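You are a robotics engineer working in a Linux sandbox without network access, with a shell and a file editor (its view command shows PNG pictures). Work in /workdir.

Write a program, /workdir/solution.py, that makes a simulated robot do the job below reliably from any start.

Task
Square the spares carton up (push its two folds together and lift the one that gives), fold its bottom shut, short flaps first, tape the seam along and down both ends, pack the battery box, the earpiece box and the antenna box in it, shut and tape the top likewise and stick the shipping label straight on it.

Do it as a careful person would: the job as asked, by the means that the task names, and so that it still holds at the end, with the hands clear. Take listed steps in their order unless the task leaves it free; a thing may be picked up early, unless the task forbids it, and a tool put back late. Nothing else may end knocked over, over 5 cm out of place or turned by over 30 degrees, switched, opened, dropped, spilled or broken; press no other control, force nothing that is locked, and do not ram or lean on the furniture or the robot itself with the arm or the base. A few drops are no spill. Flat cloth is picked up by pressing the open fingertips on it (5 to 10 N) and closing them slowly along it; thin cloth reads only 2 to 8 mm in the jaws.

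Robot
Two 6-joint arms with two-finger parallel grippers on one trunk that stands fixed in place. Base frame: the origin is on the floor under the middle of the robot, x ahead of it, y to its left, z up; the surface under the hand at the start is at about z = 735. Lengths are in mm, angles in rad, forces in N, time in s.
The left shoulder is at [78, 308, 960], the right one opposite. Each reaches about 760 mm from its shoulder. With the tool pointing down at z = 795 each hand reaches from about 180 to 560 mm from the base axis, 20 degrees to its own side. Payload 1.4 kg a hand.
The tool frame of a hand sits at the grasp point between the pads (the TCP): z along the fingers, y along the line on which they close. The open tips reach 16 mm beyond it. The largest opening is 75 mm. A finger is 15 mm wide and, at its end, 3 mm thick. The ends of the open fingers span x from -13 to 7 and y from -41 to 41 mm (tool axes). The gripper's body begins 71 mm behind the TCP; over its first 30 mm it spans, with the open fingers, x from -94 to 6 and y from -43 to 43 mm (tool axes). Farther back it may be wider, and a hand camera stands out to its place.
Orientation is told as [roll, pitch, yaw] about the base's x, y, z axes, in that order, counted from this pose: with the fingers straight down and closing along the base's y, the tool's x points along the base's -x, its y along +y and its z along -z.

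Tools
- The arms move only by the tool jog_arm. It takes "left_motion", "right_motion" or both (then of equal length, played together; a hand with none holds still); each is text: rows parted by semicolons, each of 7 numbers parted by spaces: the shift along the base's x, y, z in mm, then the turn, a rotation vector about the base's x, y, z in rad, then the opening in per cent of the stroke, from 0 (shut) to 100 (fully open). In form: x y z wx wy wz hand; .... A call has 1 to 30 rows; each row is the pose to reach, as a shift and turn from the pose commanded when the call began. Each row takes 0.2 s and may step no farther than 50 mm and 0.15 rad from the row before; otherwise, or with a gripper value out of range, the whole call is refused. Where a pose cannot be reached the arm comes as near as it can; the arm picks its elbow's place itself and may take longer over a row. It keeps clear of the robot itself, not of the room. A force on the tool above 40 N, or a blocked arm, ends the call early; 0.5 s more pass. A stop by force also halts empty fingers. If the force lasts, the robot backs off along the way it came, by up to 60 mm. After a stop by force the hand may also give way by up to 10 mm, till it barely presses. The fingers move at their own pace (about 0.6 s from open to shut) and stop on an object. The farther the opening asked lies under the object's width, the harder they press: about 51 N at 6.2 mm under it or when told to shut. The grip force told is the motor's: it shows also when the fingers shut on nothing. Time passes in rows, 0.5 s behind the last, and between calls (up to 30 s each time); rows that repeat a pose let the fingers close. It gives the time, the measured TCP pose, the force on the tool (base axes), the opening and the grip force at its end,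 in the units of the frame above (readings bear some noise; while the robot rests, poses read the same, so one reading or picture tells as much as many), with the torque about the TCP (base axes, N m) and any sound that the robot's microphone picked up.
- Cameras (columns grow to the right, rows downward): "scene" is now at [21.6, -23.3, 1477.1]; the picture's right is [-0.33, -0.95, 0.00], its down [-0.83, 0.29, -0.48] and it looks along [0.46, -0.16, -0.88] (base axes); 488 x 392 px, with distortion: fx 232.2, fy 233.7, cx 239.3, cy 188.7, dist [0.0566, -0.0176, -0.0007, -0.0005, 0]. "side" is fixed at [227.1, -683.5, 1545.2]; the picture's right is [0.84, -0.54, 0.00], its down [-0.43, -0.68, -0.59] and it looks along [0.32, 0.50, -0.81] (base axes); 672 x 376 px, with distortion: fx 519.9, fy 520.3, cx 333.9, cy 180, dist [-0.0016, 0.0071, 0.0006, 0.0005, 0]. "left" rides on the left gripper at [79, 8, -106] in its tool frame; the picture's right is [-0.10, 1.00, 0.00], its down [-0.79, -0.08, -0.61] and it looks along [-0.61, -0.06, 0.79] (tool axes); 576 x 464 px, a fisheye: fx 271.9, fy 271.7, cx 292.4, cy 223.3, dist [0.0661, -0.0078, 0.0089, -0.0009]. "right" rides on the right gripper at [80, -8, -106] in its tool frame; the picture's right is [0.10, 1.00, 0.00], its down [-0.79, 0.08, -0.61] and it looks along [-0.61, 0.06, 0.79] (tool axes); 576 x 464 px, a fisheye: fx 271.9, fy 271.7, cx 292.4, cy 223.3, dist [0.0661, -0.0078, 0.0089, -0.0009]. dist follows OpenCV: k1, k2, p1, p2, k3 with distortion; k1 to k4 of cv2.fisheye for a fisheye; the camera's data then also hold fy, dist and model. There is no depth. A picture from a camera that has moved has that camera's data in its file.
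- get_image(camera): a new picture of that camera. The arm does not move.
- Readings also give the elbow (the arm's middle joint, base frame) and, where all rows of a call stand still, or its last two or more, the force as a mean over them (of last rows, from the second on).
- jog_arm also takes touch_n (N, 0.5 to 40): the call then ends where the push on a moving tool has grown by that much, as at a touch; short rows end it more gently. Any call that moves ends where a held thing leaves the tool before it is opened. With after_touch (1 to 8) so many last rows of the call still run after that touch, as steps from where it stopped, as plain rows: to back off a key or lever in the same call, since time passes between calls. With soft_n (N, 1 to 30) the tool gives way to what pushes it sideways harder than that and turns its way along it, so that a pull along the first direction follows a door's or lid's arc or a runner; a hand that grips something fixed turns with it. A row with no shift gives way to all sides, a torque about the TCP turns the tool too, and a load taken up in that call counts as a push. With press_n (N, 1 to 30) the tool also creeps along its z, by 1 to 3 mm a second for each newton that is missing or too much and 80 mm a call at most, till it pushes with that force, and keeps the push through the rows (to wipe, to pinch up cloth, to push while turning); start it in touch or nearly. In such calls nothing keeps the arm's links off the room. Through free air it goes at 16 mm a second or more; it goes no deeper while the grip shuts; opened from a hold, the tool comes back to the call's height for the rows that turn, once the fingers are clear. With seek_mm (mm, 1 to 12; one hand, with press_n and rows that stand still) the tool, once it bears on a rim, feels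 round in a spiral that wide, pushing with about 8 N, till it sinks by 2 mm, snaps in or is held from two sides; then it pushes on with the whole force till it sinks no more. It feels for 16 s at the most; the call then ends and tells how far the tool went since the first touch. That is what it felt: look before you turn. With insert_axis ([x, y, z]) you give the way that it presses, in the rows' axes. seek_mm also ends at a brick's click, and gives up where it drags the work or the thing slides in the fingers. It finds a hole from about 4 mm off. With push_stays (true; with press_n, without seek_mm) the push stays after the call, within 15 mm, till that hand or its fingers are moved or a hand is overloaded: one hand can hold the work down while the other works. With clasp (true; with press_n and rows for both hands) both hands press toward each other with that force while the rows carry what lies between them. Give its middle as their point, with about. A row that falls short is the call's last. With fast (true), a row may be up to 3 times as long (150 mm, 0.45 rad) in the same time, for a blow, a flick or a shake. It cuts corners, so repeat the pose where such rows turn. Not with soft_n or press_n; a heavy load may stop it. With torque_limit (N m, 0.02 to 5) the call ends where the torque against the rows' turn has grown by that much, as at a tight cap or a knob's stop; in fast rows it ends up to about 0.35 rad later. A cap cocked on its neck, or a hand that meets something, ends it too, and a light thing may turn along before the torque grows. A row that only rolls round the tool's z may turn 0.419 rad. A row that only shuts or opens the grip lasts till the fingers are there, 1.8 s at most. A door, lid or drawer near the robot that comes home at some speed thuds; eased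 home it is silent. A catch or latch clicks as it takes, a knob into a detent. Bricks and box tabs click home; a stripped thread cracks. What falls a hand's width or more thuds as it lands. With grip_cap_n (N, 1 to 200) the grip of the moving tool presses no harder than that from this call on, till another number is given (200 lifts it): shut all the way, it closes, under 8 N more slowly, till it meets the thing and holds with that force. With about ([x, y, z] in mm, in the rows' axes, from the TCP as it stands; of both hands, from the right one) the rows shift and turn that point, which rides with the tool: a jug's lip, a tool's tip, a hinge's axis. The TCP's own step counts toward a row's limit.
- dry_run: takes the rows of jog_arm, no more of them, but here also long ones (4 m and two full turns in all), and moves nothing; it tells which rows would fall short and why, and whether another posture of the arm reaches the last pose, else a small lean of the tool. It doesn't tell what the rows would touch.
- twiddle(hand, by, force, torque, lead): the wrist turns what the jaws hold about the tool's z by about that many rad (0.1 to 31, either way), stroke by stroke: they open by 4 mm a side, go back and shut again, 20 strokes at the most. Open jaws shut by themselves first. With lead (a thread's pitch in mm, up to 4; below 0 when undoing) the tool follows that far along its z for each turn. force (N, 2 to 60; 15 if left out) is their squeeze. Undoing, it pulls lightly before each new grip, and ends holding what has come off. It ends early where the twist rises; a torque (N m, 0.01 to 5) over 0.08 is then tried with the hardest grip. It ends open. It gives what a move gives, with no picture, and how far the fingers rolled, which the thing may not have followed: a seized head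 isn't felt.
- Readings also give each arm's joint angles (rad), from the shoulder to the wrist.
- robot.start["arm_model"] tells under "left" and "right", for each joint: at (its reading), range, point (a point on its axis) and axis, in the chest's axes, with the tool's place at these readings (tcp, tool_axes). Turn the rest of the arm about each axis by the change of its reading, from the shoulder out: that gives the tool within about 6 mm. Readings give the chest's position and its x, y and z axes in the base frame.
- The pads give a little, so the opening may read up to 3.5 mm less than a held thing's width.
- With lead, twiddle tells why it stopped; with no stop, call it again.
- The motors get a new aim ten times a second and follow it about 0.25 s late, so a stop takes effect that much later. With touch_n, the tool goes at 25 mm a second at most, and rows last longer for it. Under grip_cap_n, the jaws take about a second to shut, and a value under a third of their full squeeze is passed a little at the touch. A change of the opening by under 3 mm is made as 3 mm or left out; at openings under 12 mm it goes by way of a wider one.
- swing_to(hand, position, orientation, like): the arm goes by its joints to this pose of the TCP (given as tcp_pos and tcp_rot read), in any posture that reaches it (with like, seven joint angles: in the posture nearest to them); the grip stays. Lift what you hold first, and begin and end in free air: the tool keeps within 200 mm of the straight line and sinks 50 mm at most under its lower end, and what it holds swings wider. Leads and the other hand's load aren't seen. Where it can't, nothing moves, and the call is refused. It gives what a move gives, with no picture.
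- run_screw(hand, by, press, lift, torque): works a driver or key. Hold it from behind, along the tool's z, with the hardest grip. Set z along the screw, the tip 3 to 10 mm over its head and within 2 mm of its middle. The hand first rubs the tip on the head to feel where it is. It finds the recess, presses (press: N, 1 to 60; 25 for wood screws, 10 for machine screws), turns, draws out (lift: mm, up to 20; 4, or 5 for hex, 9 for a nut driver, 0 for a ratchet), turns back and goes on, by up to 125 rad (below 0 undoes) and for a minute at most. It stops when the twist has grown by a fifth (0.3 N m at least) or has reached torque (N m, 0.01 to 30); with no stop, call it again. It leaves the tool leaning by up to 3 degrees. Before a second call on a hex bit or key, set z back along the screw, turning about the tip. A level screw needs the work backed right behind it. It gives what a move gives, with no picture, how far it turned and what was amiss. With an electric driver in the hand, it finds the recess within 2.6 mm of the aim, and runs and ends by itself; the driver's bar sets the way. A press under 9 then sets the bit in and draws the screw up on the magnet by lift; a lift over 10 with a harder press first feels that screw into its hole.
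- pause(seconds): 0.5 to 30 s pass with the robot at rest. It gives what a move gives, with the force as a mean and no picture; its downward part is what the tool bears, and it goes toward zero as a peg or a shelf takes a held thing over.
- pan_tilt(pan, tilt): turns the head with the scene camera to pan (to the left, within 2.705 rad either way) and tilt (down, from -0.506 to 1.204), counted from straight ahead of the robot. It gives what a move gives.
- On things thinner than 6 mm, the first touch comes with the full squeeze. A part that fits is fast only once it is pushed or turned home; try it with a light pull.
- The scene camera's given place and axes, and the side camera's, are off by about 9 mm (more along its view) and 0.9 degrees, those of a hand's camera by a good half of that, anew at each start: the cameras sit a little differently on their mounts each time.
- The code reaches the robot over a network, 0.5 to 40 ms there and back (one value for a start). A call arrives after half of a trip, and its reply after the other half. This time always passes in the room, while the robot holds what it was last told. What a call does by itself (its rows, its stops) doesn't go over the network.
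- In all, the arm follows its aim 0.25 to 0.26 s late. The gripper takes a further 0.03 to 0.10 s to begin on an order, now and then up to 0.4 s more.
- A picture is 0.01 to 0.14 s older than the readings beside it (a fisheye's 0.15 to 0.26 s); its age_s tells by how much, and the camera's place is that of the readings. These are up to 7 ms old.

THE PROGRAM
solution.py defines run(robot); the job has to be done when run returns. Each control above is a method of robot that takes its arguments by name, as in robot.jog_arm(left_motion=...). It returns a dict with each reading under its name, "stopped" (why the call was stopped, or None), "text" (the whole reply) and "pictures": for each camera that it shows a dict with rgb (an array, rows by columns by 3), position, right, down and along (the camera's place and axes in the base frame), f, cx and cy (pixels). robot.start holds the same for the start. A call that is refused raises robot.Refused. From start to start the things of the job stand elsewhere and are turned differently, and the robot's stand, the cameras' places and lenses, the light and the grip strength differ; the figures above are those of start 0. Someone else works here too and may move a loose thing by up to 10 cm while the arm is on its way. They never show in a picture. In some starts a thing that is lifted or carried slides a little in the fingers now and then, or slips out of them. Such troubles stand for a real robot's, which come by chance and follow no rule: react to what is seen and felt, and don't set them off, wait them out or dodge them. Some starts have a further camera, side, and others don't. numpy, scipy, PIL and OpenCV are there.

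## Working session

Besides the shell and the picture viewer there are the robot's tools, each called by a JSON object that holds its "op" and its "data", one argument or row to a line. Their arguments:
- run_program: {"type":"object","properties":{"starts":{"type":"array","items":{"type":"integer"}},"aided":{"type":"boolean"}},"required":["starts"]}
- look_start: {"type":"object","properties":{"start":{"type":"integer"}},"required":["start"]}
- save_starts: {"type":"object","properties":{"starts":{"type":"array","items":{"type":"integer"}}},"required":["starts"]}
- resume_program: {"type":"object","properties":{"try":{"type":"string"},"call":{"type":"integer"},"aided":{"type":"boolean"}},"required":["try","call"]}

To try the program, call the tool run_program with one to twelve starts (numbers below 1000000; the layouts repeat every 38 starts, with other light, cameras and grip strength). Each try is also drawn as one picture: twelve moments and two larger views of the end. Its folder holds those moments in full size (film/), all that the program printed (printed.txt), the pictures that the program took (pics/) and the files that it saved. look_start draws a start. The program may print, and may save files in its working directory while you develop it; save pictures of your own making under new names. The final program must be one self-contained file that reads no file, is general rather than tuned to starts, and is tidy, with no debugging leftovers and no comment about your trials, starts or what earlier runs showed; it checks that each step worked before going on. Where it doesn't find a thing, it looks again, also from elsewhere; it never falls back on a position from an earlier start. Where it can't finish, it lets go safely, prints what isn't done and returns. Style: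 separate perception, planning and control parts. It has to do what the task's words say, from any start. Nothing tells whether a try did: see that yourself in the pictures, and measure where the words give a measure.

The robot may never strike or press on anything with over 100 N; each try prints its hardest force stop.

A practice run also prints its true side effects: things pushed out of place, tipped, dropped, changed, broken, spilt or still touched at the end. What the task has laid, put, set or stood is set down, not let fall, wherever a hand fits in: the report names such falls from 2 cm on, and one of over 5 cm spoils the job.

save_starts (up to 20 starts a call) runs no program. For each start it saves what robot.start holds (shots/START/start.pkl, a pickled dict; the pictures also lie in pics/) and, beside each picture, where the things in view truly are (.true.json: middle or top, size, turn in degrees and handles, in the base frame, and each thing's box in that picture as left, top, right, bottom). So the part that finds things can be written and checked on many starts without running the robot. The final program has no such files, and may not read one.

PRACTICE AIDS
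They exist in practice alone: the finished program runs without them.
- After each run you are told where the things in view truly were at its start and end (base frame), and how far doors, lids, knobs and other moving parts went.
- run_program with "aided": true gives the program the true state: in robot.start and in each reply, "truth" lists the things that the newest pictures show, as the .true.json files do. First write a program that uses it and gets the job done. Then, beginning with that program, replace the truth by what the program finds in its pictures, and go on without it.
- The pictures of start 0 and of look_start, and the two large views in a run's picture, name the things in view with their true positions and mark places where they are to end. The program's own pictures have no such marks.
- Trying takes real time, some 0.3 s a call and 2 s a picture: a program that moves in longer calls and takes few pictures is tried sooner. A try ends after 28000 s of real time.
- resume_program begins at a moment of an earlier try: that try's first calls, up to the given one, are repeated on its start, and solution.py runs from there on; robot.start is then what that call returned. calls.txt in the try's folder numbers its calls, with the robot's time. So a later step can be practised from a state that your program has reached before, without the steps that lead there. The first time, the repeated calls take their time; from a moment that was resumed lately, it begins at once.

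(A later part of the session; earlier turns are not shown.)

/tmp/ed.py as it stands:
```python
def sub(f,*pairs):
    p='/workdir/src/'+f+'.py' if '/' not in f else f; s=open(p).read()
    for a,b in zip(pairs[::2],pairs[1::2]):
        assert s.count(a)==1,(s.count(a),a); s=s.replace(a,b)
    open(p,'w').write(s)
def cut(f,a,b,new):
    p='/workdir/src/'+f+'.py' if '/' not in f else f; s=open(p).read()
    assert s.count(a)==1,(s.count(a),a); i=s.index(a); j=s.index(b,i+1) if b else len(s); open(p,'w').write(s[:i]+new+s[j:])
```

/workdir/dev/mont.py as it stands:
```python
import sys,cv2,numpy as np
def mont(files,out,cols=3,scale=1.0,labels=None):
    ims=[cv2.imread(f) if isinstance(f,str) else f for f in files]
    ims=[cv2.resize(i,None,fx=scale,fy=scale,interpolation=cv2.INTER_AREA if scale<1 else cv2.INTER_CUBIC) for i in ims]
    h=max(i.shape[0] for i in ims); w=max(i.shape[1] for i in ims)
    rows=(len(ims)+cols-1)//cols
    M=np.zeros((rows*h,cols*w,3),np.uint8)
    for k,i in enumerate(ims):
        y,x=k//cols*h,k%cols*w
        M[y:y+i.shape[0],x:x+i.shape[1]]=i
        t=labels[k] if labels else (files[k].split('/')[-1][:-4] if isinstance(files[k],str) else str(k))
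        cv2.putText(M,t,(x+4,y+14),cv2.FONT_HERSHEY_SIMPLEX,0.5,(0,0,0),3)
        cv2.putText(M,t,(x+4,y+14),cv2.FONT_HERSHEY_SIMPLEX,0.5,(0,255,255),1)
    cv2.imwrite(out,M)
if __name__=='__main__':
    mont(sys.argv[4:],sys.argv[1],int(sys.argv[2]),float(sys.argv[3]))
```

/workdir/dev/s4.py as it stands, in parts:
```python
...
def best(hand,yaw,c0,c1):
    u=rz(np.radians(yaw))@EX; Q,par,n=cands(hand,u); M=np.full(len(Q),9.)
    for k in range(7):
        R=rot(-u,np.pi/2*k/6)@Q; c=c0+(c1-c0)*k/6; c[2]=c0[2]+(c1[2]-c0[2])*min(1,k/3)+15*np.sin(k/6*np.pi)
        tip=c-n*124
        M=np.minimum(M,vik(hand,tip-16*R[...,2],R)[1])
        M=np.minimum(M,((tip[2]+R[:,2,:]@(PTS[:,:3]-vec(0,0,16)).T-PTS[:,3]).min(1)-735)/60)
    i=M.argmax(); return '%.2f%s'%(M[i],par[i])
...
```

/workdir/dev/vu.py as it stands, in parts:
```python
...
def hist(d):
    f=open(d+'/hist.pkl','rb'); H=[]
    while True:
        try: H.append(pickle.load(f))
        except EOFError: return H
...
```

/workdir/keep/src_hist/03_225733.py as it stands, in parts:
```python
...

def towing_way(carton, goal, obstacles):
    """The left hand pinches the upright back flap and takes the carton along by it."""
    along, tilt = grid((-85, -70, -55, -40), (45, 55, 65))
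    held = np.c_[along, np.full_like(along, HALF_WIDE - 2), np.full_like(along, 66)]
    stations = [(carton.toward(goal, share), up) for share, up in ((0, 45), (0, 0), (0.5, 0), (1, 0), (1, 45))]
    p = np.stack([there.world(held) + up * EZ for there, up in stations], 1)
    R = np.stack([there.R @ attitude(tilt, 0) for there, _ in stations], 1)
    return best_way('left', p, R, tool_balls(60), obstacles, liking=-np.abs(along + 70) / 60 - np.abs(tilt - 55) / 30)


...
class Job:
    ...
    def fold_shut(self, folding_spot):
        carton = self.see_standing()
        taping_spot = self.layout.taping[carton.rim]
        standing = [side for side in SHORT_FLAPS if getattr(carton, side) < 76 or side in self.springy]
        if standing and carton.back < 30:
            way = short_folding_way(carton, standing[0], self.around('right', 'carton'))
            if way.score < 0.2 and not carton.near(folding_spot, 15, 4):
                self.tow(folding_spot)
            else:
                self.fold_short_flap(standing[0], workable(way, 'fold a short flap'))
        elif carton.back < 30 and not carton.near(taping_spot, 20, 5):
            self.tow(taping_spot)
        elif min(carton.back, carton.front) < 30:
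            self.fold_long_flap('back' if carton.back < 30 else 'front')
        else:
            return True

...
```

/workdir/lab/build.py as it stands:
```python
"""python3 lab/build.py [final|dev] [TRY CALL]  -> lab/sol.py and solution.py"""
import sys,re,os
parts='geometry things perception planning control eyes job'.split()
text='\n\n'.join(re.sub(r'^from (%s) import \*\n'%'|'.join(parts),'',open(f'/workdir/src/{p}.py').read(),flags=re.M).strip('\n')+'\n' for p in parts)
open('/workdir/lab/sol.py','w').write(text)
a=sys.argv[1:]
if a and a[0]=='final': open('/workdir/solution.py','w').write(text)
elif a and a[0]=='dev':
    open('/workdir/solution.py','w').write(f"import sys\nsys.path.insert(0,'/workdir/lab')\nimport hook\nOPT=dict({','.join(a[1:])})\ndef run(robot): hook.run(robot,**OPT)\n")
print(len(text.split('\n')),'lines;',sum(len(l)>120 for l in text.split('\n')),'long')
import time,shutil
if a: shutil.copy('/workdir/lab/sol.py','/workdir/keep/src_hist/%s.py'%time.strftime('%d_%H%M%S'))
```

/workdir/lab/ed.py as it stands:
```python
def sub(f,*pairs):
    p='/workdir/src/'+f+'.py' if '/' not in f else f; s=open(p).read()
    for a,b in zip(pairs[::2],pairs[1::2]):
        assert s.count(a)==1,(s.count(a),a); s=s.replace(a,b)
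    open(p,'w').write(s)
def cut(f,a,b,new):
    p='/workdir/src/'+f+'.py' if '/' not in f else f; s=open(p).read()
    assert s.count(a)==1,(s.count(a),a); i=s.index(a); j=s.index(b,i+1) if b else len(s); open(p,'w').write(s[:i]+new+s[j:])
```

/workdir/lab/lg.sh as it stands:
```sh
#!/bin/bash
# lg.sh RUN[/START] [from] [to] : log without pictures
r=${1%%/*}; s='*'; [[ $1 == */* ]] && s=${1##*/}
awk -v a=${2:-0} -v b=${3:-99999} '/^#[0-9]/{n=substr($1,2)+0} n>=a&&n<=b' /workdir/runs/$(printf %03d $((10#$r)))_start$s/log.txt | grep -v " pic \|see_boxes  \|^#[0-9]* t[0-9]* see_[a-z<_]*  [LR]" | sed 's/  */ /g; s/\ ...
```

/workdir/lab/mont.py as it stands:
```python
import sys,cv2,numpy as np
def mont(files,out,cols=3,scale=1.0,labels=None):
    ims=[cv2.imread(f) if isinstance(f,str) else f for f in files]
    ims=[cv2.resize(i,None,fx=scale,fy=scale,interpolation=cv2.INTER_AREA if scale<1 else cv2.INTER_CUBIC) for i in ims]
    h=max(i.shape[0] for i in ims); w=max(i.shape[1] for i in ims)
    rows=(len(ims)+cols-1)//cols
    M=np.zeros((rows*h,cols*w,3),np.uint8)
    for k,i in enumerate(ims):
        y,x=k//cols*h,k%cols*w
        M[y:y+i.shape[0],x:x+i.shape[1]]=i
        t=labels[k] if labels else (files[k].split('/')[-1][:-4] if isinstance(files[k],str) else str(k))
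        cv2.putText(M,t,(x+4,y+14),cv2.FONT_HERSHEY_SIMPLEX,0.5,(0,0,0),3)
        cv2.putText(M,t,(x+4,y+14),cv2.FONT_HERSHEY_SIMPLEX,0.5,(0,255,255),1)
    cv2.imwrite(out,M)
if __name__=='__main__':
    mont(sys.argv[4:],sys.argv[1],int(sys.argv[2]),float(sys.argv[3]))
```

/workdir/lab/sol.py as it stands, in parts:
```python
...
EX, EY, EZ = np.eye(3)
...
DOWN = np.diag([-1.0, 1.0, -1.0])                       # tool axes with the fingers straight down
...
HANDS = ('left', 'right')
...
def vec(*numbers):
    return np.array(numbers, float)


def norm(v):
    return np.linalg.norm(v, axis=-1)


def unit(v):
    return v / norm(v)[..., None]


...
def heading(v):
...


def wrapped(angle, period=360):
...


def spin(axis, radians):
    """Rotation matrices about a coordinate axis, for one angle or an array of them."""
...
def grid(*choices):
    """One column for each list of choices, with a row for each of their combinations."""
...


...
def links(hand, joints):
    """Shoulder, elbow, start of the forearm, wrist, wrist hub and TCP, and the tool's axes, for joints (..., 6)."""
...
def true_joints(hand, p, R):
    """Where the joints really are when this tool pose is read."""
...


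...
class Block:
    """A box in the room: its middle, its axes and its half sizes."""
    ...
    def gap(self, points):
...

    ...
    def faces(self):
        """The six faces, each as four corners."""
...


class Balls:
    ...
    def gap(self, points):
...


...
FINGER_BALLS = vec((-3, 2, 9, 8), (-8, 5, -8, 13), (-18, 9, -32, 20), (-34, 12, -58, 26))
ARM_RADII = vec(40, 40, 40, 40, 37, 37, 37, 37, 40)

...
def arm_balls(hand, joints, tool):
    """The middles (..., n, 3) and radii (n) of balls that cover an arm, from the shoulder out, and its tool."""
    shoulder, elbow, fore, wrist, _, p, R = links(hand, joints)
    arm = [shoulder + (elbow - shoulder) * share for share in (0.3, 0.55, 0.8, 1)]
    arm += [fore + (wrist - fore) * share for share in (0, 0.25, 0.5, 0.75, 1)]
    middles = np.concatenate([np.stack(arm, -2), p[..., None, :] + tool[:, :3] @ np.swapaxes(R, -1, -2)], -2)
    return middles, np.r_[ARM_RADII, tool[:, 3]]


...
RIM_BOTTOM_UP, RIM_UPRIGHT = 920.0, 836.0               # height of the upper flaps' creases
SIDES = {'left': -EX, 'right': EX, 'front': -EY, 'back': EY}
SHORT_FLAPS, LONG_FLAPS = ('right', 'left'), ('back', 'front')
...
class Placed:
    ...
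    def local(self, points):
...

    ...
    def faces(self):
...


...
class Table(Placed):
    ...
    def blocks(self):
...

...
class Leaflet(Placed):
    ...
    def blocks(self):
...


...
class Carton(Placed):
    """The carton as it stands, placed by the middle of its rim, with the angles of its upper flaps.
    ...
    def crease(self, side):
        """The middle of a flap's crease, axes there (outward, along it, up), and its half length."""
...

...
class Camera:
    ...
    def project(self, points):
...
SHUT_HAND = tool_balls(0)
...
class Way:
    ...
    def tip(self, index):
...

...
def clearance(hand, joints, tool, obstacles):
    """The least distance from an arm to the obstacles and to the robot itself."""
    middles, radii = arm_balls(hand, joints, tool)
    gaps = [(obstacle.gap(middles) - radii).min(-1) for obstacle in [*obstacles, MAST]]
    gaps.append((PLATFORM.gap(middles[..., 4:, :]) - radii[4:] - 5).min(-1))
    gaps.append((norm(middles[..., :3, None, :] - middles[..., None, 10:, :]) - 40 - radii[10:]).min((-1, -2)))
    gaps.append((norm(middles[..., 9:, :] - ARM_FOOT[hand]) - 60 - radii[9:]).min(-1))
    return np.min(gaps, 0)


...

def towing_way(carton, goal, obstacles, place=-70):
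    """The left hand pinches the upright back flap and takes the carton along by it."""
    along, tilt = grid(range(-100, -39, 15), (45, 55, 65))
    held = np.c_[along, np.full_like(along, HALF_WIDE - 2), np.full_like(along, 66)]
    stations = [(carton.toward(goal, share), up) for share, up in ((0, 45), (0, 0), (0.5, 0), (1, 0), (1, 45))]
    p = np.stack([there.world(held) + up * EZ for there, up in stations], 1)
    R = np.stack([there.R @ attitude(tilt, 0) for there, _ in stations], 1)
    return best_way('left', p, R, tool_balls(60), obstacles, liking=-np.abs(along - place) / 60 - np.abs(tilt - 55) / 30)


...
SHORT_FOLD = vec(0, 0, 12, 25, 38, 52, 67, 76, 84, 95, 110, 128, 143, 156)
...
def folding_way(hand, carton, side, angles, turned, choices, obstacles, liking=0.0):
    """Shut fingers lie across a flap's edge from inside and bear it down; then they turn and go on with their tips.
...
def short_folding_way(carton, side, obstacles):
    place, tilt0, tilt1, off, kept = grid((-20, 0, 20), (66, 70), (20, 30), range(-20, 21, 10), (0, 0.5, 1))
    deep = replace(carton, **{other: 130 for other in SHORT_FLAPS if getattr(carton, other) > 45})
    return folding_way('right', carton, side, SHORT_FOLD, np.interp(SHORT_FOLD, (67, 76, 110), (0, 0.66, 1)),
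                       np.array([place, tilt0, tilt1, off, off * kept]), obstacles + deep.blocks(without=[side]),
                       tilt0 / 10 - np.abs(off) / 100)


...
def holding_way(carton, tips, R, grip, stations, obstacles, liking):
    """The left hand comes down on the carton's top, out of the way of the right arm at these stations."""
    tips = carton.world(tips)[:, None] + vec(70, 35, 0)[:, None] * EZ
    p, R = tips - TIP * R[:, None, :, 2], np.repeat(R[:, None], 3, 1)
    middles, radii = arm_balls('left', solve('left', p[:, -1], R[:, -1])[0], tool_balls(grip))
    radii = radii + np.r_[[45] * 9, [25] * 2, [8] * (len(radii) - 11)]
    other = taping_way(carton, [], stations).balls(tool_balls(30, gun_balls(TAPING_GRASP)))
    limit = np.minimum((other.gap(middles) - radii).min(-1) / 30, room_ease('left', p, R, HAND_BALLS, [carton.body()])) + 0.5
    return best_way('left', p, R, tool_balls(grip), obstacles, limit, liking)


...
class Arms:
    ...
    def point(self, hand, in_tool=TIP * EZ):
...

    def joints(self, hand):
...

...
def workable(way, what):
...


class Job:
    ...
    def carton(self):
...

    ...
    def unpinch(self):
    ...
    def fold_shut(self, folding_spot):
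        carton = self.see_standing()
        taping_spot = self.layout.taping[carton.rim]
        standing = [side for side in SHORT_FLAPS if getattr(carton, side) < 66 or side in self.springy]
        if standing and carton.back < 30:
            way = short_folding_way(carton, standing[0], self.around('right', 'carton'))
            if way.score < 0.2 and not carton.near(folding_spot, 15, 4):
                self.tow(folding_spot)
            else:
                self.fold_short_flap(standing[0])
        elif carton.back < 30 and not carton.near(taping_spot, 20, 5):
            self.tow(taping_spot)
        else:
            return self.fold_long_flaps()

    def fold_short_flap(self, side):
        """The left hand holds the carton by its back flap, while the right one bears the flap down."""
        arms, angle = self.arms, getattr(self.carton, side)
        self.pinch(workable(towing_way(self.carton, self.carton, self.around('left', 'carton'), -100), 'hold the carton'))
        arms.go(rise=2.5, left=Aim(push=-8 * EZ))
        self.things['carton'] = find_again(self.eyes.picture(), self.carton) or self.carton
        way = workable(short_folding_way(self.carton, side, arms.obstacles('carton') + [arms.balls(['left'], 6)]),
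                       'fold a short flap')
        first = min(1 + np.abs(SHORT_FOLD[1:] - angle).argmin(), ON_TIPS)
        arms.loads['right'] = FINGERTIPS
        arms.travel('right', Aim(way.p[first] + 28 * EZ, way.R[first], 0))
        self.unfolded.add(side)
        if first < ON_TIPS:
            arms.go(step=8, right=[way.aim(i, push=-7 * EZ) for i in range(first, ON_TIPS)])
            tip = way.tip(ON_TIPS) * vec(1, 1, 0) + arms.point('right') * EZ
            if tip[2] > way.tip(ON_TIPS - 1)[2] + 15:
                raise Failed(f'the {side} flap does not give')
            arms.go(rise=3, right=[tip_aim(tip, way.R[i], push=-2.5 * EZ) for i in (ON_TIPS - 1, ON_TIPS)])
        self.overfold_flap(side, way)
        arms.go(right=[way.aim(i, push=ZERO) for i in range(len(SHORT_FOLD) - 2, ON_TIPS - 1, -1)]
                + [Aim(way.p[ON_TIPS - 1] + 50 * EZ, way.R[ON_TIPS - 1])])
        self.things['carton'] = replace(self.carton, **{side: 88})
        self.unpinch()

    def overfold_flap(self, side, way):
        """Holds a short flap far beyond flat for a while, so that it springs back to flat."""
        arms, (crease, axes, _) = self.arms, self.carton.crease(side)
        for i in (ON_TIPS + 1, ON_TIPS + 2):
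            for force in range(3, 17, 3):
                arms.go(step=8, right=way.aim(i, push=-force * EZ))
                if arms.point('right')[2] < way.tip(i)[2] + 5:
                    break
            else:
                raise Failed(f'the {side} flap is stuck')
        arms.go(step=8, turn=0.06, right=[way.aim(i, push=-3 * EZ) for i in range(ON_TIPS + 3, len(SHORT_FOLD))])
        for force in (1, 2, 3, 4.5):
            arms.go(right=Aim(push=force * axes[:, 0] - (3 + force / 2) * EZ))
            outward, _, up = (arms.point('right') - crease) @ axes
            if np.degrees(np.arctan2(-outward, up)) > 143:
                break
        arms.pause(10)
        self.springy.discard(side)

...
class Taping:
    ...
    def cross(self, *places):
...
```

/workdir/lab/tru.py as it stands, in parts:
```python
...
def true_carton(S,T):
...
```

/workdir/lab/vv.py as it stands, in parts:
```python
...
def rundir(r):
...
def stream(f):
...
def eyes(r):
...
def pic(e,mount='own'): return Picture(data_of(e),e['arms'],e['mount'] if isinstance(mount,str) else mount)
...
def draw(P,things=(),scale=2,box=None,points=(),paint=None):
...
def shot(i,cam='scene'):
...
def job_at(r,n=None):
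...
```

```bash
cd /workdir && export OMP_NUM_THREADS=1 PYTHONPATH=$PYTHONPATH:lab:tmp && python3 - <<'E'
from vv import *
p,st=shot(0)
m=st['arm_model']['right']
for k,v in m.items():
    if k=='joints':
        for j in v: print(j)
    else: print(k,v)
E
```

```text
at [0.4777, 0.1686, 0.0, 1.61181, 1.36293, 1.56748, 0.48084]
range [[-2.58309, 3.01942], [-1.53589, 2.05949], [0.0, 0.0], [0.03491, 3.05433], [-1.53589, 1.53589], [0.03491, 3.10669], [-2.05949, 2.05949]]
point [[60.0, -300.0, -40.9], [77.7, -290.8, 0.0], [77.7, -290.8, 0.0], [117.1, -270.4, 260.3], [341.0, -154.5, 268.0], [376.0, -136.4, 193.9], [340.8, -154.5, 158.7]]
axis [[0.0, 0.0, 1.0], [-0.4598, 0.888, 0.0], [0.0, 0.0, 0.0], [-0.4598, 0.888, 0.0], [-0.4598, 0.888, 0.0], [-0.888, -0.4598, 0.0016], [-0.003, 0.0023, -1.0]]
slides [False, False, False, False, False, False, False]
tcp [296.4, -154.1, 27.8]
tool_axes [[-1.0, 0.003, 0.003], [0.003, 1.0, 0.0022], [-0.003, 0.0023, -1.0]]
```

View /workdir/runs/095_start5/film/04_171s.png

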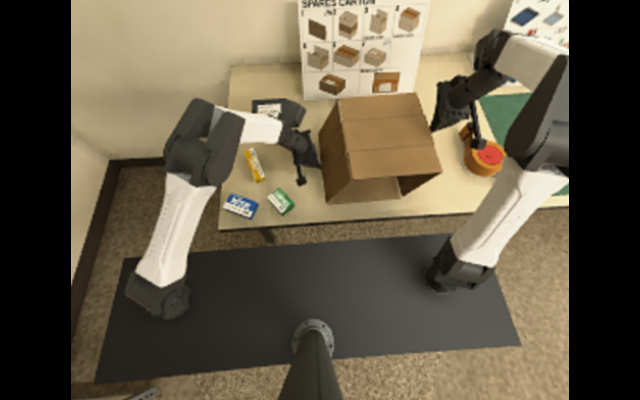

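```bash
cd /workdir && export OMP_NUM_THREADS=1 PYTHONPATH=$PYTHONPATH:lab:tmp && grep -h "fold_short" runs/09[1-4]_start*/log.txt | grep -E "LRFB" | grep -E " 1[2-9][0-9]" | sed 's/  */ /g' | cut -c1-140 | head -40; cat > tmp/a.py <<'E'
from vv import *
E=eyes('95/5'); ims=[]
for n,e in E.items():
    if e['cam']=='scene' and e['who'].split('<')[0] in('raise_wall','fold_short_flap','drag'):
        P=pic(e); st=e['state']
        for h in HANDS:
            R=Rotation.from_euler('xyz',st[h+'_tcp_rot']).as_matrix()@DOWN; q=true_joints(h,vec(*st[h+'_tcp_pos']),R); M,r=arm_balls(h,q,SHUT_HAND); hub=links(h,q)[4]
            im=draw(P,[],4); c0=np.array(P.data['position'])
            for m,rr in zip(M[7:15],r[7:15]):
                px=P.camera.project(m); px2=P.camera.project(m+rr*unit(np.cross(m-c0,EX))); cv2.circle(im,tuple((px*4+1.5).astype(int).tolist()),int(4*norm(px2-px)),(0,255,0),1)
            c=(P.camera.project(hub)*4).astype(int); im=cv2.copyMakeBorder(im,200,200,200,200,0)[c[1]:c[1]+400,c[0]:c[0]+400]
            if im.shape[:2]==(400,400): ims.append(im)
mont(ims[:6],'/tmp/v.png',3,1)
E
python3 tmp/a.py
```

```text
#522 t867 fold_short_flap<fold_shut R[ 474 -176 789] F[4 4 1] w0.0 | 430 -103 -65.0 U sk2.0 LRFB ? 154 -0 -0
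#528 t895 fold_short_flap<fold_shut R[434 -51 857] F[-3 1 6] w0.0 | 432 -106 -65.0 U sk2.0 LRFB 74 122 -0 -0
#532 t902 fold_short_flap<fold_shut R[427 -28 787] F[-1 -2 3] w0.0 | 432 -106 -65.0 U sk2.0 LRFB 151 94 -0 -0
#160 t274 fold_short_flap<fold_shut R[ 447 -233 873] F[0 2 4] w0.0 | 420 -162 -54.0 B sk-0.2 LRFB -0 147 0 1
#178 t326 fold_short_flap<fold_shut R[396 -90 871] F[6 0 3] w0.0 | 412 -146 -54.0 B sk-0.7 LRFB 138 89 0 1
#214 t332 fold_short_flap<fold_shut R[ 484 -217 880] F[-3 2 3] w0.0 | 439 -152 -56.0 B sk2.0 LRFB 0 152 0 1
#224 t367 fold_short_flap<fold_shut R[418 -76 877] F[ 0 -2 2] w0.0 | 446 -159 -56.0 B sk1.1 LRFB 152 92 0 1
#169 t272 fold_short_flap<fold_shut R[ 490 -173 872] F[-2 1 3] w0.0 | 444 -112 -58.0 B sk-2.3 LRFB 0 150 0 -2
#180 t308 fold_short_flap<fold_shut R[422 -45 867] F[ 0 -2 2] w0.0 | 445 -108 -56.0 B sk-2.3 LRFB 146 91 0 -2
#376 t693 fold_short_flap<fold_shut R[ 476 -170 789] F[-2 2 3] w0.0 | 434 -101 -63.0 U sk2.0 LRFB ? 153 0 -0
#386 t728 fold_short_flap<fold_shut R[417 -21 788] F[-1 -2 3] w0.0 | 434 -102 -63.0 U sk2.0 LRFB 154 93 0 -0
```

View /tmp/v.png

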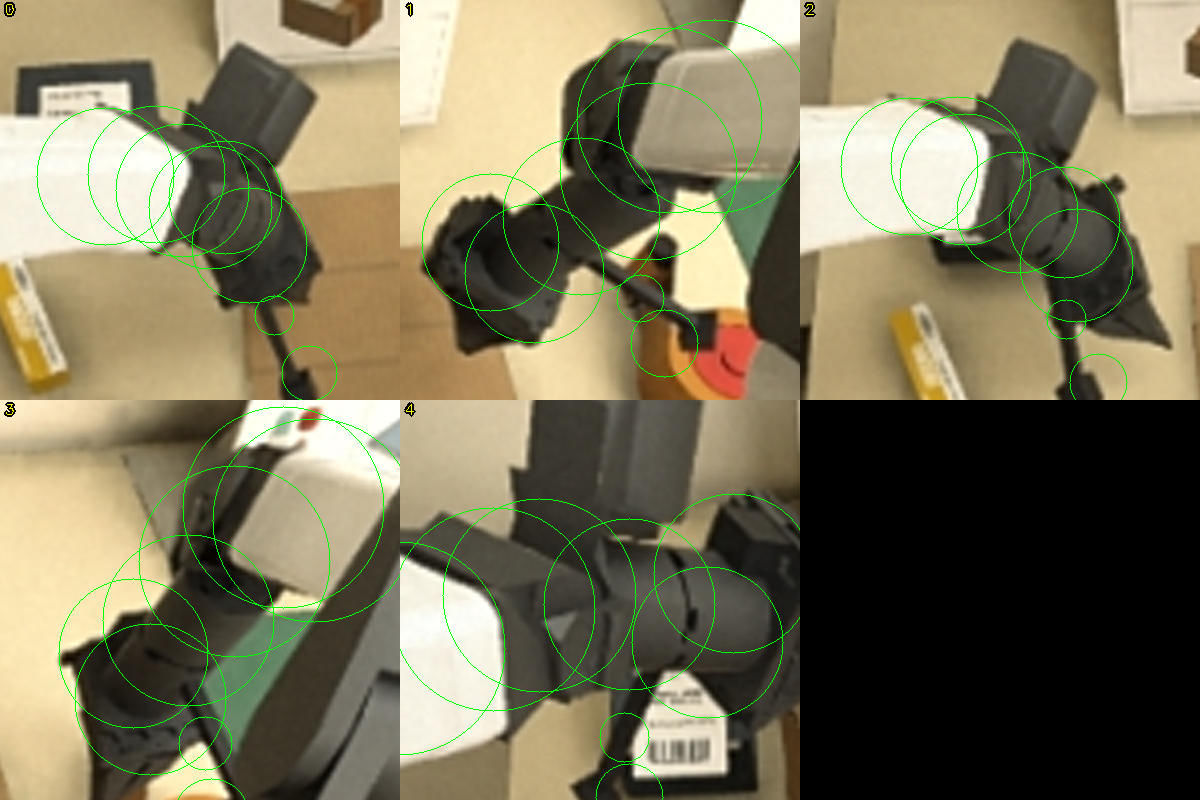

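```bash
cd /workdir && export OMP_NUM_THREADS=1 PYTHONPATH=$PYTHONPATH:lab:tmp && cat > tmp/a.py <<'E'
from vv import *
ims=[]
for run in('95/5','94/4'):
 for n,e in eyes(run).items():
    if e['cam']=='scene' and e['who'].split('<')[0] in('raise_wall','fold_short_flap','drag','hold_seam','sight'):
        P=pic(e); st=e['state']
        for h in HANDS:
            R=Rotation.from_euler('xyz',st[h+'_tcp_rot']).as_matrix()@DOWN; q=true_joints(h,vec(*st[h+'_tcp_pos']),R); hub=links(h,q)[4]
            A=spin(2,q[0])@spin(1,q[1:4].sum())
            im=draw(P,[],2.5); B=Block(hub+A@vec(0,0,72),A,(29,29,33))
            for f in B.faces(): cv2.polylines(im,[(P.camera.project(f)*2.5+.7).astype(np.int32)],True,(0,255,0))
            c=(P.camera.project(B.middle)*2.5).astype(int); im=cv2.copyMakeBorder(im,125,125,125,125,0)[c[1]:c[1]+250,c[0]:c[0]+250]
            if im.shape[:2]==(250,250): ims.append(im)
mont(ims[:6]+ims[-6:],'/tmp/v.png',4,1)
E
python3 tmp/a.py
```

```text
(no output)
```

View /tmp/v.png

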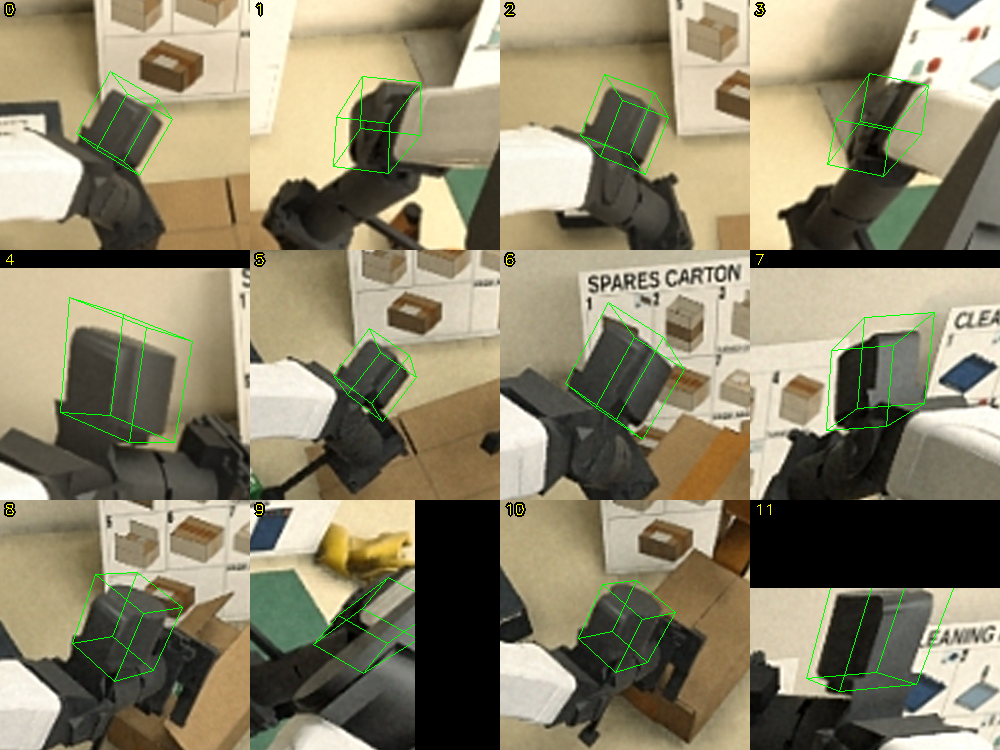

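```bash
cd /workdir && export OMP_NUM_THREADS=1 PYTHONPATH=$PYTHONPATH:lab:tmp && cat > tmp/e.py <<'E'
from ed import *
sub('geometry',"ARM_RADII = vec(40, 40, 40, 40, 37, 37, 37, 37, 40)","ARM_RADII = vec(40, 40, 40, 40, 37, 37, 37, 37, 40, 39)",
"""    shoulder, elbow, fore, wrist, _, p, R = links(hand, joints)
    arm = [""","""    shoulder, elbow, fore, wrist, hub, p, R = links(hand, joints)
    motor = hub + 70 * np.cross(unit(hub - wrist), spin(2, joints[..., 0]) @ EY)
    arm = [""",
"for share in (0, 0.25, 0.5, 0.75, 1)]\n    middles","for share in (0, 0.25, 0.5, 0.75, 1)] + [motor]\n    middles")
sub('planning',"middles[..., None, 10:, :]) - 40 - radii[10:]","middles[..., None, 11:, :]) - 40 - radii[11:]",
"radii + np.r_[[45] * 9, [25] * 2, [8] * (len(radii) - 11)]","radii + np.r_[[25] * 9, [18] * 3, [8] * (len(radii) - 12)]")
E
python3 tmp/e.py; python3 lab/build.py; cat > lab/gaps.py <<'E'
"""gaps.py RUN...: least gaps of the wrist motor to things and between the arms, by step"""
from vv import *
names=['u1','u2','u3','elb','f0','f1','f2','f3','wrist','motor','h200','h150','h92a','h92b','cam','cam2']+['fi']*8
for run in sys.argv[1:]:
  j=job_at(run); best={}
  for n,name,kw,r,who in stream(rundir(run)+'/hist.pkl'):
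    if name=='jog_arm' and r.get('truth'):
      B={}; who=who.split('<')[0] if not who.startswith('move') else who.split('<')[-1]
      for h in HANDS:
        R=Rotation.from_euler('xyz',r[h+'_tcp_rot']).as_matrix()@DOWN; q=true_joints(h,vec(*r[h+'_tcp_pos']),R); B[h]=arm_balls(h,q,SHUT_HAND)
      G=norm(B['left'][0][:,None]-B['right'][0])-B['left'][1][:,None]-B['right'][1]
      a,b=np.unravel_index(G.argmin(),G.shape); L=[(G.min(),'arms',names[a]+'-'+names[b])]
      K=true_carton(S,{t['name']:t for t in r['truth']}); T={k:j.things[k] for k in('leaflet','feeder','table')}
      if isinstance(K,Carton): K=replace(K,**{f:90 for f in SIDES if getattr(K,f)==-99})
      if isinstance(K,Placed): T['carton']=K
      for k,t in T.items():
        for h in HANDS: L.append((min(b.gap(B[h][0][9]) for b in t.blocks())-39,k,h[0]+'motor'))
      for g,k,w in L:
        if g<best.get((who,k),(30,))[0]: best[who,k]=(round(g),w,n)
  print(run,*['%s/%s %d %s #%d;'%(*k,*v) for k,v in best.items()])
E
python3 lab/gaps.py 94/4 94/0 94/5 94/6 94/3 94/2 94/18 94/27 95/5
```

```text
2657 lines; 23 long
94/4 overfold/feeder 18 lmotor #143; overfold/carton 16 lmotor #144; fold_short_flap/carton 0 rmotor #372; put_box/carton 18 lmotor #344;
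94/0 overfold/carton 16 lmotor #135; fold_short_flap/carton -6 rmotor #178; hold_seam/carton -9 lmotor #373; sight/carton 18 lmotor #220; climb/carton 18 lmotor #224; cross/carton 18 lmotor #231; run/carton 21 lmotor #238; descend/carton 17 lmotor #241; put_gun_back/carton -9 lmotor #374; put_gun/carton -9 lmotor #376;
94/5
94/6
94/3
94/2
94/18
94/27 overfold/carton 7 lmotor #189; fold_short_flap/carton -6 rmotor #224;
95/5 overfold/carton 7 lmotor #140; fold_short_flap/arms 3 h92a-motor #166; let_go/arms 3 h92a-motor #169;
```

```bash
cd /workdir && export OMP_NUM_THREADS=1 PYTHONPATH=$PYTHONPATH:lab:tmp && ls -t keep/src_hist | head -30 | tr '\n' ' '; for f in $(ls -t keep/src_hist | head -30); do if ! grep -q overfold_flap keep/src_hist/$f; then echo $f; sed -n '/def fold_short_flap/,/def fold_long_flap/p' keep/src_hist/$f; break; fi; done; lab/lg.sh 94/0 168 182; lab/lg.sh 94/27 218 226
```

```text
03_233511.py 03_225733.py 03_225729.py 03_224707.py 03_224154.py 03_223611.py 03_223238.py 03_221101.py 03_213837.py 03_213310.py 03_225733.py
    def fold_short_flap(self, side, way):
        """Bears the flap down far beyond flat, so that it springs back to flat."""
        arms, angle = self.arms, getattr(self.carton, side)
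        first = min(1 + np.abs(SHORT_FOLD[1:] - angle).argmin(), ON_TIPS)
        hover = Aim(way.p[first] + 28 * EZ, way.R[first], 0)
        arms.loads['right'] = FINGERTIPS
        arms.travel('right', hover)
        self.unfolded.add(side)
        if first < ON_TIPS:
            arms.go(step=8, right=[way.aim(i, push=-7 * EZ) for i in range(first, ON_TIPS)])
            tip = way.tip(ON_TIPS) * vec(1, 1, 0) + arms.point('right') * EZ
            if tip[2] > way.tip(ON_TIPS - 1)[2] + 15:
                raise Failed(f'the {side} flap does not give')
            arms.go(rise=3, right=[tip_aim(tip, way.R[i], push=-2.5 * EZ) for i in (ON_TIPS - 1, ON_TIPS)])
        for i in (ON_TIPS + 1, ON_TIPS + 2):
            for force in range(3, 17, 3):
                arms.go(step=8, right=way.aim(i, push=-force * EZ))
                if arms.point('right')[2] < way.tip(i)[2] + 5:
                    break
            else:
                raise Failed(f'the {side} flap is stuck')
        down = np.interp(SHORT_FOLD, (110, 160), (3, 5 if angle < 60 else 7.5))
        arms.go(step=8, turn=0.06, right=[way.aim(i, push=-down[i] * EZ) for i in range(ON_TIPS + 3, len(down))])
        arms.pause(10)
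        self.springy.discard(side)
        arms.go(right=[way.aim(i, push=ZERO) for i in range(len(SHORT_FOLD) - 2, ON_TIPS - 1, -1)]
                + [Aim(way.p[ON_TIPS - 1] + 50 * EZ, way.R[ON_TIPS - 1])])
        self.things['carton'] = replace(self.carton, **{side: 85})

    def fold_long_flap(self, side):
#168 t303 tow L[452 -64 1008] F[2 -3 1] w2.6 | 421 -167 -57.0 B sk-1.0 LRFB -1 89 0 1
#169 t304 unpinch L[451 -64 1006] F[0 0 1] w44.5 | 422 -166 -57.0 B sk-1.0 LRFB -1 89 0 1
#170 t306 unpinch L[432 -33 1044] F[-2 0 -1] w44.5 
== 4 fold the bottom shut @170 t306 cpu25 real304
 SEE carton 423 -165 -55.6 B sk-2.6 LRFB 1 92 2 1 | true 422 -166 -57.0 B sk-1.0 LRFB -1 89 0 ?
#173 t315 fold_short_flap R[366 -47 1032] F[6 -1 2] | 422 -166 -57.0 B sk-1.0 LRFB -1 89 0 1
#174 t319 fold_short_flap R[408 -118 952] F[-5 1 5] | 422 -166 -57.0 B sk-1.2 LRFB 71 117 0 1
#175 t321 fold_short_flap R[408 -111 957] F[-1 0 1] | 423 -167 -57.0 B sk-0.7 LRFB 70 89 0 1
#176 t322 fold_short_flap R[411 -113 949] F[0 1 4] | 423 -167 -57.0 B sk-0.7 LRFB 78 89 0 1
#177 t323 fold_short_flap R[412 -114 935] F[-4 0 2] | 423 -167 -57.0 B sk-0.7 LRFB 91 89 0 1
#178 t326 fold_short_flap R[396 -90 871] F[6 0 3] | 412 -146 -54.0 B sk-0.7 LRFB 138 89 0 1
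#179 t336 fold_short_flap pause 
#180 t339 fold_short_flap R[416 -114 1007] F[5 -2 1] | 412 -144 -53.0 B sk-0.7 LRFB 80 89 0 1
== 4 fold the bottom shut @180 t339 cpu27 real330
 SEE carton 412 -142 -52.4 B sk-2.6 LRFB 82 91 2 1 | true 411 -144 -53.0 B sk-0.7 LRFB ? 89 0 ?
 SEE carton 446 -159 -55.1 B sk0.0 LRFB 2 95 2 1 | true 445 -161 -56.0 B sk1.0 LRFB 0 92 0 ?
#219 t356 fold_short_flap R[381 -34 1039] F[-5 0 -2] | 444 -159 -56.0 B sk1.0 LRFB 0 92 0 1
#220 t360 fold_short_flap R[428 -107 953] F[-2 1 7] | 445 -159 -56.0 B sk0.9 LRFB 71 114 0 1
#221 t362 fold_short_flap R[430 -97 960] F[6 1 4] | 446 -159 -56.0 B sk1.1 LRFB 69 92 0 1
#222 t363 fold_short_flap R[433 -98 952] F[5 2 4] | 446 -159 -56.0 B sk1.1 LRFB 78 92 0 1
#223 t364 fold_short_flap R[434 -99 937] F[0 0 4] | 446 -159 -56.0 B sk1.1 LRFB 92 92 0 1
#224 t367 fold_short_flap R[418 -76 877] F[0 -2 2] | 446 -159 -56.0 B sk1.1 LRFB 152 92 0 1
#225 t377 fold_short_flap pause 
#226 t380 fold_short_flap R[452 -100 1008] F[1 1 1] | 439 -146 -55.0 B sk1.0 LRFB 92 92 0 1
== 4 fold the bottom shut @226 t380 cpu30 real368
```

```bash
cd /workdir && export OMP_NUM_THREADS=1 PYTHONPATH=$PYTHONPATH:lab:tmp && for a in "94/0 160 160" "94/0 177 178" "94/27 214 214" "94/27 224 224" "94/4 169 169" "94/4 180 180" "94/4 376 376" "94/4 386 386"; do echo -n "$a: "; python3 lab/tips.py $a; done; cat > tmp/a.py <<'E'
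from vv import *
for K in (Carton(450,-120,-57),Carton(422,-166,-57),Carton(450,-160,-67),Carton(430,-115,-60,RIM_UPRIGHT),Carton(500,-115,-60,RIM_UPRIGHT)):
  for side in SHORT_FLAPS:
    C=replace(K,right=130*(side=='left')); print(K.x,K.y,K.yaw,K.rim,side,end=': ')
    for t1 in (20,30,35,40,45):
        place, tilt0, tilt1, off, off1 = grid((-40,-20, 0, 20,40), (66, 70), [t1], range(-20, 21, 10), range(-30,31,10))
        w=folding_way('right', C, side, SHORT_FOLD, np.interp(SHORT_FOLD, (67, 76, 110), (0, 0.66, 1)), np.array([place, tilt0, tilt1, off, off1]), C.blocks(without=[side]))
        print('%d %.2f n%.0f o%.0f |'%(t1,w.score,C.local(w.tip(-1))[1],wrapped(heading(w.R[-1][:,2])-C.yaw,180)),end=' ')
    print()
E
python3 tmp/a.py
```

```text
94/0 160 160: 160 fold_short_flap r[448 -234 858] t19 h-60 n[0.3 0. ] F[0 2 4]
94/0 177 178: 177 fold_short_flap r[409 -101 921] t37 h110 n[0.6 0. ] F[-4 0 2]
178 fold_short_flap r[393 -79 857] t29 h113 n[0.5 -0. ] F[6 0 3]
94/27 214 214: 214 fold_short_flap r[487 -224 860] t18 h-55 n[0.3 0. ] F[-3 2 3]
94/27 224 224: 224 fold_short_flap r[419 -72 858] t29 h115 n[0.5 -0. ] F[0 -2 2]
94/4 169 169: 169 fold_short_flap r[495 -178 859] t28 h-52 n[0.5 0. ] F[-2 1 3]
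94/4 180 180: 180 fold_short_flap r[422 -35 854] t28 h100 n[0.5 -0. ] F[0 -2 2]
94/4 376 376: 376 fold_short_flap r[478 -174 775] t19 h-67 n[0.3 0. ] F[-2 2 3]
94/4 386 386: 386 fold_short_flap r[417 -14 774] t19 h116 n[0.3 -0. ] F[-1 -2 3]
450 -120 -57 920.0 right: 20 0.93 n4 o20 | 30 0.90 n4 o20 | 35 0.84 n4 o20 | 40 0.87 n28 o30 | 45 0.82 n28 o30 | 
450 -120 -57 920.0 left: 20 0.66 n8 o-20 | 30 0.69 n8 o-20 | 35 0.73 n28 o-30 | 40 0.74 n28 o-30 | 45 0.69 n28 o-30 | 
422 -166 -57 920.0 right: 20 0.93 n4 o20 | 30 0.90 n4 o20 | 35 0.84 n4 o20 | 40 0.89 n24 o20 | 45 0.85 n24 o20 | 
422 -166 -57 920.0 left: 20 0.59 n8 o-20 | 30 0.58 n8 o-20 | 35 0.64 n28 o-30 | 40 0.63 n28 o-30 | 45 0.63 n28 o-30 | 
450 -160 -67 920.0 right: 20 0.88 n4 o20 | 30 0.89 n4 o20 | 35 0.83 n4 o20 | 40 0.86 n28 o30 | 45 0.81 n28 o30 | 
450 -160 -67 920.0 left: 20 0.74 n8 o-20 | 30 0.74 n8 o-20 | 35 0.74 n8 o-20 | 40 0.74 n28 o-30 | 45 0.69 n28 o-30 | 
430 -115 -60 836.0 right: 20 0.88 n4 o20 | 30 0.89 n4 o20 | 35 0.83 n4 o20 | 40 0.86 n28 o30 | 45 0.81 n28 o30 | 
430 -115 -60 836.0 left: 20 0.74 n8 o-20 | 30 0.74 n8 o-20 | 35 0.74 n8 o-20 | 40 0.74 n28 o-30 | 45 0.69 n28 o-30 | 
500 -115 -60 836.0 right: 20 0.92 n4 o20 | 30 0.90 n4 o20 | 35 0.84 n4 o20 | 40 0.87 n28 o30 | 45 0.82 n28 o30 | 
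500 -115 -60 836.0 left: 20 0.67 n8 o-20 | 30 0.70 n8 o-20 | 35 0.73 n28 o-30 | 40 0.74 n28 o-30 | 45 0.69 n28 o-30 | 
```

```bash
cd /workdir && export OMP_NUM_THREADS=1 PYTHONPATH=$PYTHONPATH:lab:tmp && cat > tmp/e.py <<'E'
from ed import *
cut('job',"    def fold_short_flap(self, side):","        first = min(",'''    def fold_short_flap(self, side, way):
        arms, angle = self.arms, getattr(self.carton, side)
''')
sub('job',"self.fold_short_flap(standing[0])","self.fold_short_flap(standing[0], workable(way, 'fold a short flap'))",
"""**{side: 88})
        self.unpinch()
""","""**{side: 88})
""",
"        arms, (crease, axes, _) = self.arms, self.carton.crease(side)\n","        arms, down = self.arms, np.interp(SHORT_FOLD, (110, 160), (3, 5))\n",
"""push=-3 * EZ) for i in range(ON_TIPS + 3, len(SHORT_FOLD))])
        for force in (1, 2, 3, 4.5):
            arms.go(right=Aim(push=force * axes[:, 0] - (3 + force / 2) * EZ))
            outward, _, up = (arms.point('right') - crease) @ axes
            if np.degrees(np.arctan2(-outward, up)) > 143:
                break
""","""push=-down[i] * EZ) for i in range(ON_TIPS + 3, len(down))])
""")
sub('planning',"def towing_way(carton, goal, obstacles, place=-70):","def towing_way(carton, goal, obstacles):","np.abs(along - place) / 60","np.abs(along + 70) / 60",
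"tilt0 / 10 - np.abs(off) / 100)","tilt0 / 10 + tilt1 / 100 - np.abs(off) / 150)")
E
python3 tmp/e.py; for a in "95/0 77 225" ; do W=130 lab/lg.sh $a | grep "SEE\|==" | sed 's/ SEE //; s/ box//' | awk '/^==/{printf "\n%s ",$7;next} {split($0,a,"true"); printf "%s%s;",substr($1,1,3),a[2]}'; done; echo; python3 lab/tips.py 95/0 77 136
```

```text
gun 430 -637 33.0;
@77 car 500 -195 -90.0 <2.0;bat 464 -25 2.0;ear 484 137 156.0;ant 388 114 -113.0;
@88 car 500 -195 -90.0 <2.0;bat 464 -25 2.0;ear 511 143 156.0;ant 388 114 -113.0;
@100 car 500 -195 -90.0 <2.0;bat 464 -25 2.0;ear 540 145 157.0;ant 388 114 -113.0;
@112 car None;bat 464 -25 2.0;ear 558 149 157.0;ant 388 114 -113.0;
@124 car None;bat 464 -25 2.0;ear 558 149 157.0;ant 385 116 -113.0;
@136 car None;bat 464 -25 2.0;ear 558 149 157.0;ant 383 117 -113.0;
@148 car None;bat 464 -25 2.0;ear 558 149 157.0;ant 381 118 -112.0;
@160 car None;bat 464 -25 2.0;ear 581 158 158.0;ant 381 118 -112.0;
@172 car None;bat 464 -25 2.0;ear 581 158 158.0;ant 379 120 -112.0;
@184 car None;bat 464 -25 2.0;ear 581 158 158.0;ant 376 123 -113.0;
@196 car 500 -195 -90.0 <2.0;bat 455 117 -25.0;ear 581 158 158.0;ant 376 123 -113.0;
@208 car 500 -195 -90.0 <2.0;bat 455 117 -25.0;ear 581 158 158.0;ant 359 159 -114.0;
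@223 
82 drag l[483 139 803] t20 h-1 n[0.2 0.3] F[-5 3 2]
84 drag l[486 139 769] t20 h-0 n[0.2 0.3] F[-1 0 3]
85 drag l[474 143 758] t18 h3 n[0.2 0.3] F[1 0 2]
86 drag l[537 162 759] t20 h4 n[0.2 0.3] F[-3 1 0]
87 drag l[589 177 757] t20 h6 n[0.2 0.3] F[-4 0 1]
88 drag l[587 170 797] t20 h1 n[0.2 0.3] F[-4 1 0]
89 see_carton l[337 380 985] t20 h0 n[0.3 -0. ] F[4 0 2]
94 drag l[511 146 803] t20 h-1 n[0.2 0.3] F[1 0 1]
96 drag l[512 145 771] t20 h-1 n[0.2 0.3] F[1 0 1]
97 drag l[499 149 758] t18 h3 n[0.2 0.3] F[-1 1 1]
98 drag l[547 158 758] t20 h5 n[0.2 0.3] F[-5 2 1]
99 drag l[586 166 758] t20 h5 n[0.2 0.3] F[-4 2 1]
100 drag l[585 161 797] t20 h1 n[0.2 0.3] F[2 -1 -1]
101 see_carton l[337 380 986] t20 h1 n[0.3 -0. ] F[3 1 2]
106 drag l[541 146 804] t20 h-0 n[0.2 0.3] F[-7 2 0]
108 drag l[542 147 771] t20 h-1 n[0.2 0.3] F[0 0 0]
109 drag l[530 151 758] t18 h3 n[0.2 0.3] F[2 -1 1]
110 drag l[561 161 758] t20 h5 n[0.2 0.3] F[5 -2 0]
111 drag l[584 169 758] t20 h6 n[0.2 0.3] F[-6 1 1]
112 drag l[582 163 797] t20 h1 n[0.2 0.3] F[0 0 -1]
113 see_carton l[334 379 987] t20 h1 n[0.3 -0. ] F[4 0 2]
118 drag l[389 114 798] t20 h-60 n[0.3 -0. ] F[-2 1 2]
120 drag l[388 115 763] t20 h-60 n[0.3 -0. ] F[1 -1 1]
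121 drag l[378 121 754] t18 h-63 n[0.3 0. ] F[-4 2 1]
122 drag l[341 163 748] t14 h-69 n[0.2 0. ] F[3 -1 -1]
123 drag l[319 193 750] t15 h-69 n[0.2 0. ] F[-2 -1 1]
124 drag l[342 178 794] t20 h-60 n[0.3 0. ] F[-1 0 -2]
125 see_carton l[338 378 984] t20 h0 n[0.3 -0. ] F[-1 0 -2]
130 drag l[384 118 795] t20 h-60 n[0.3 -0. ] F[1 0 1]
132 drag l[385 117 763] t20 h-59 n[0.3 -0. ] F[-2 1 2]
133 drag l[376 124 754] t18 h-62 n[0.3 0. ] F[0 0 1]
134 drag l[338 164 748] t14 h-69 n[0.2 0. ] F[3 -2 -1]
135 drag l[316 194 750] t14 h-69 n[0.2 0. ] F[1 -1 0]
136 drag l[340 179 794] t20 h-59 n[0.3 -0. ] F[0 0 -3]
```

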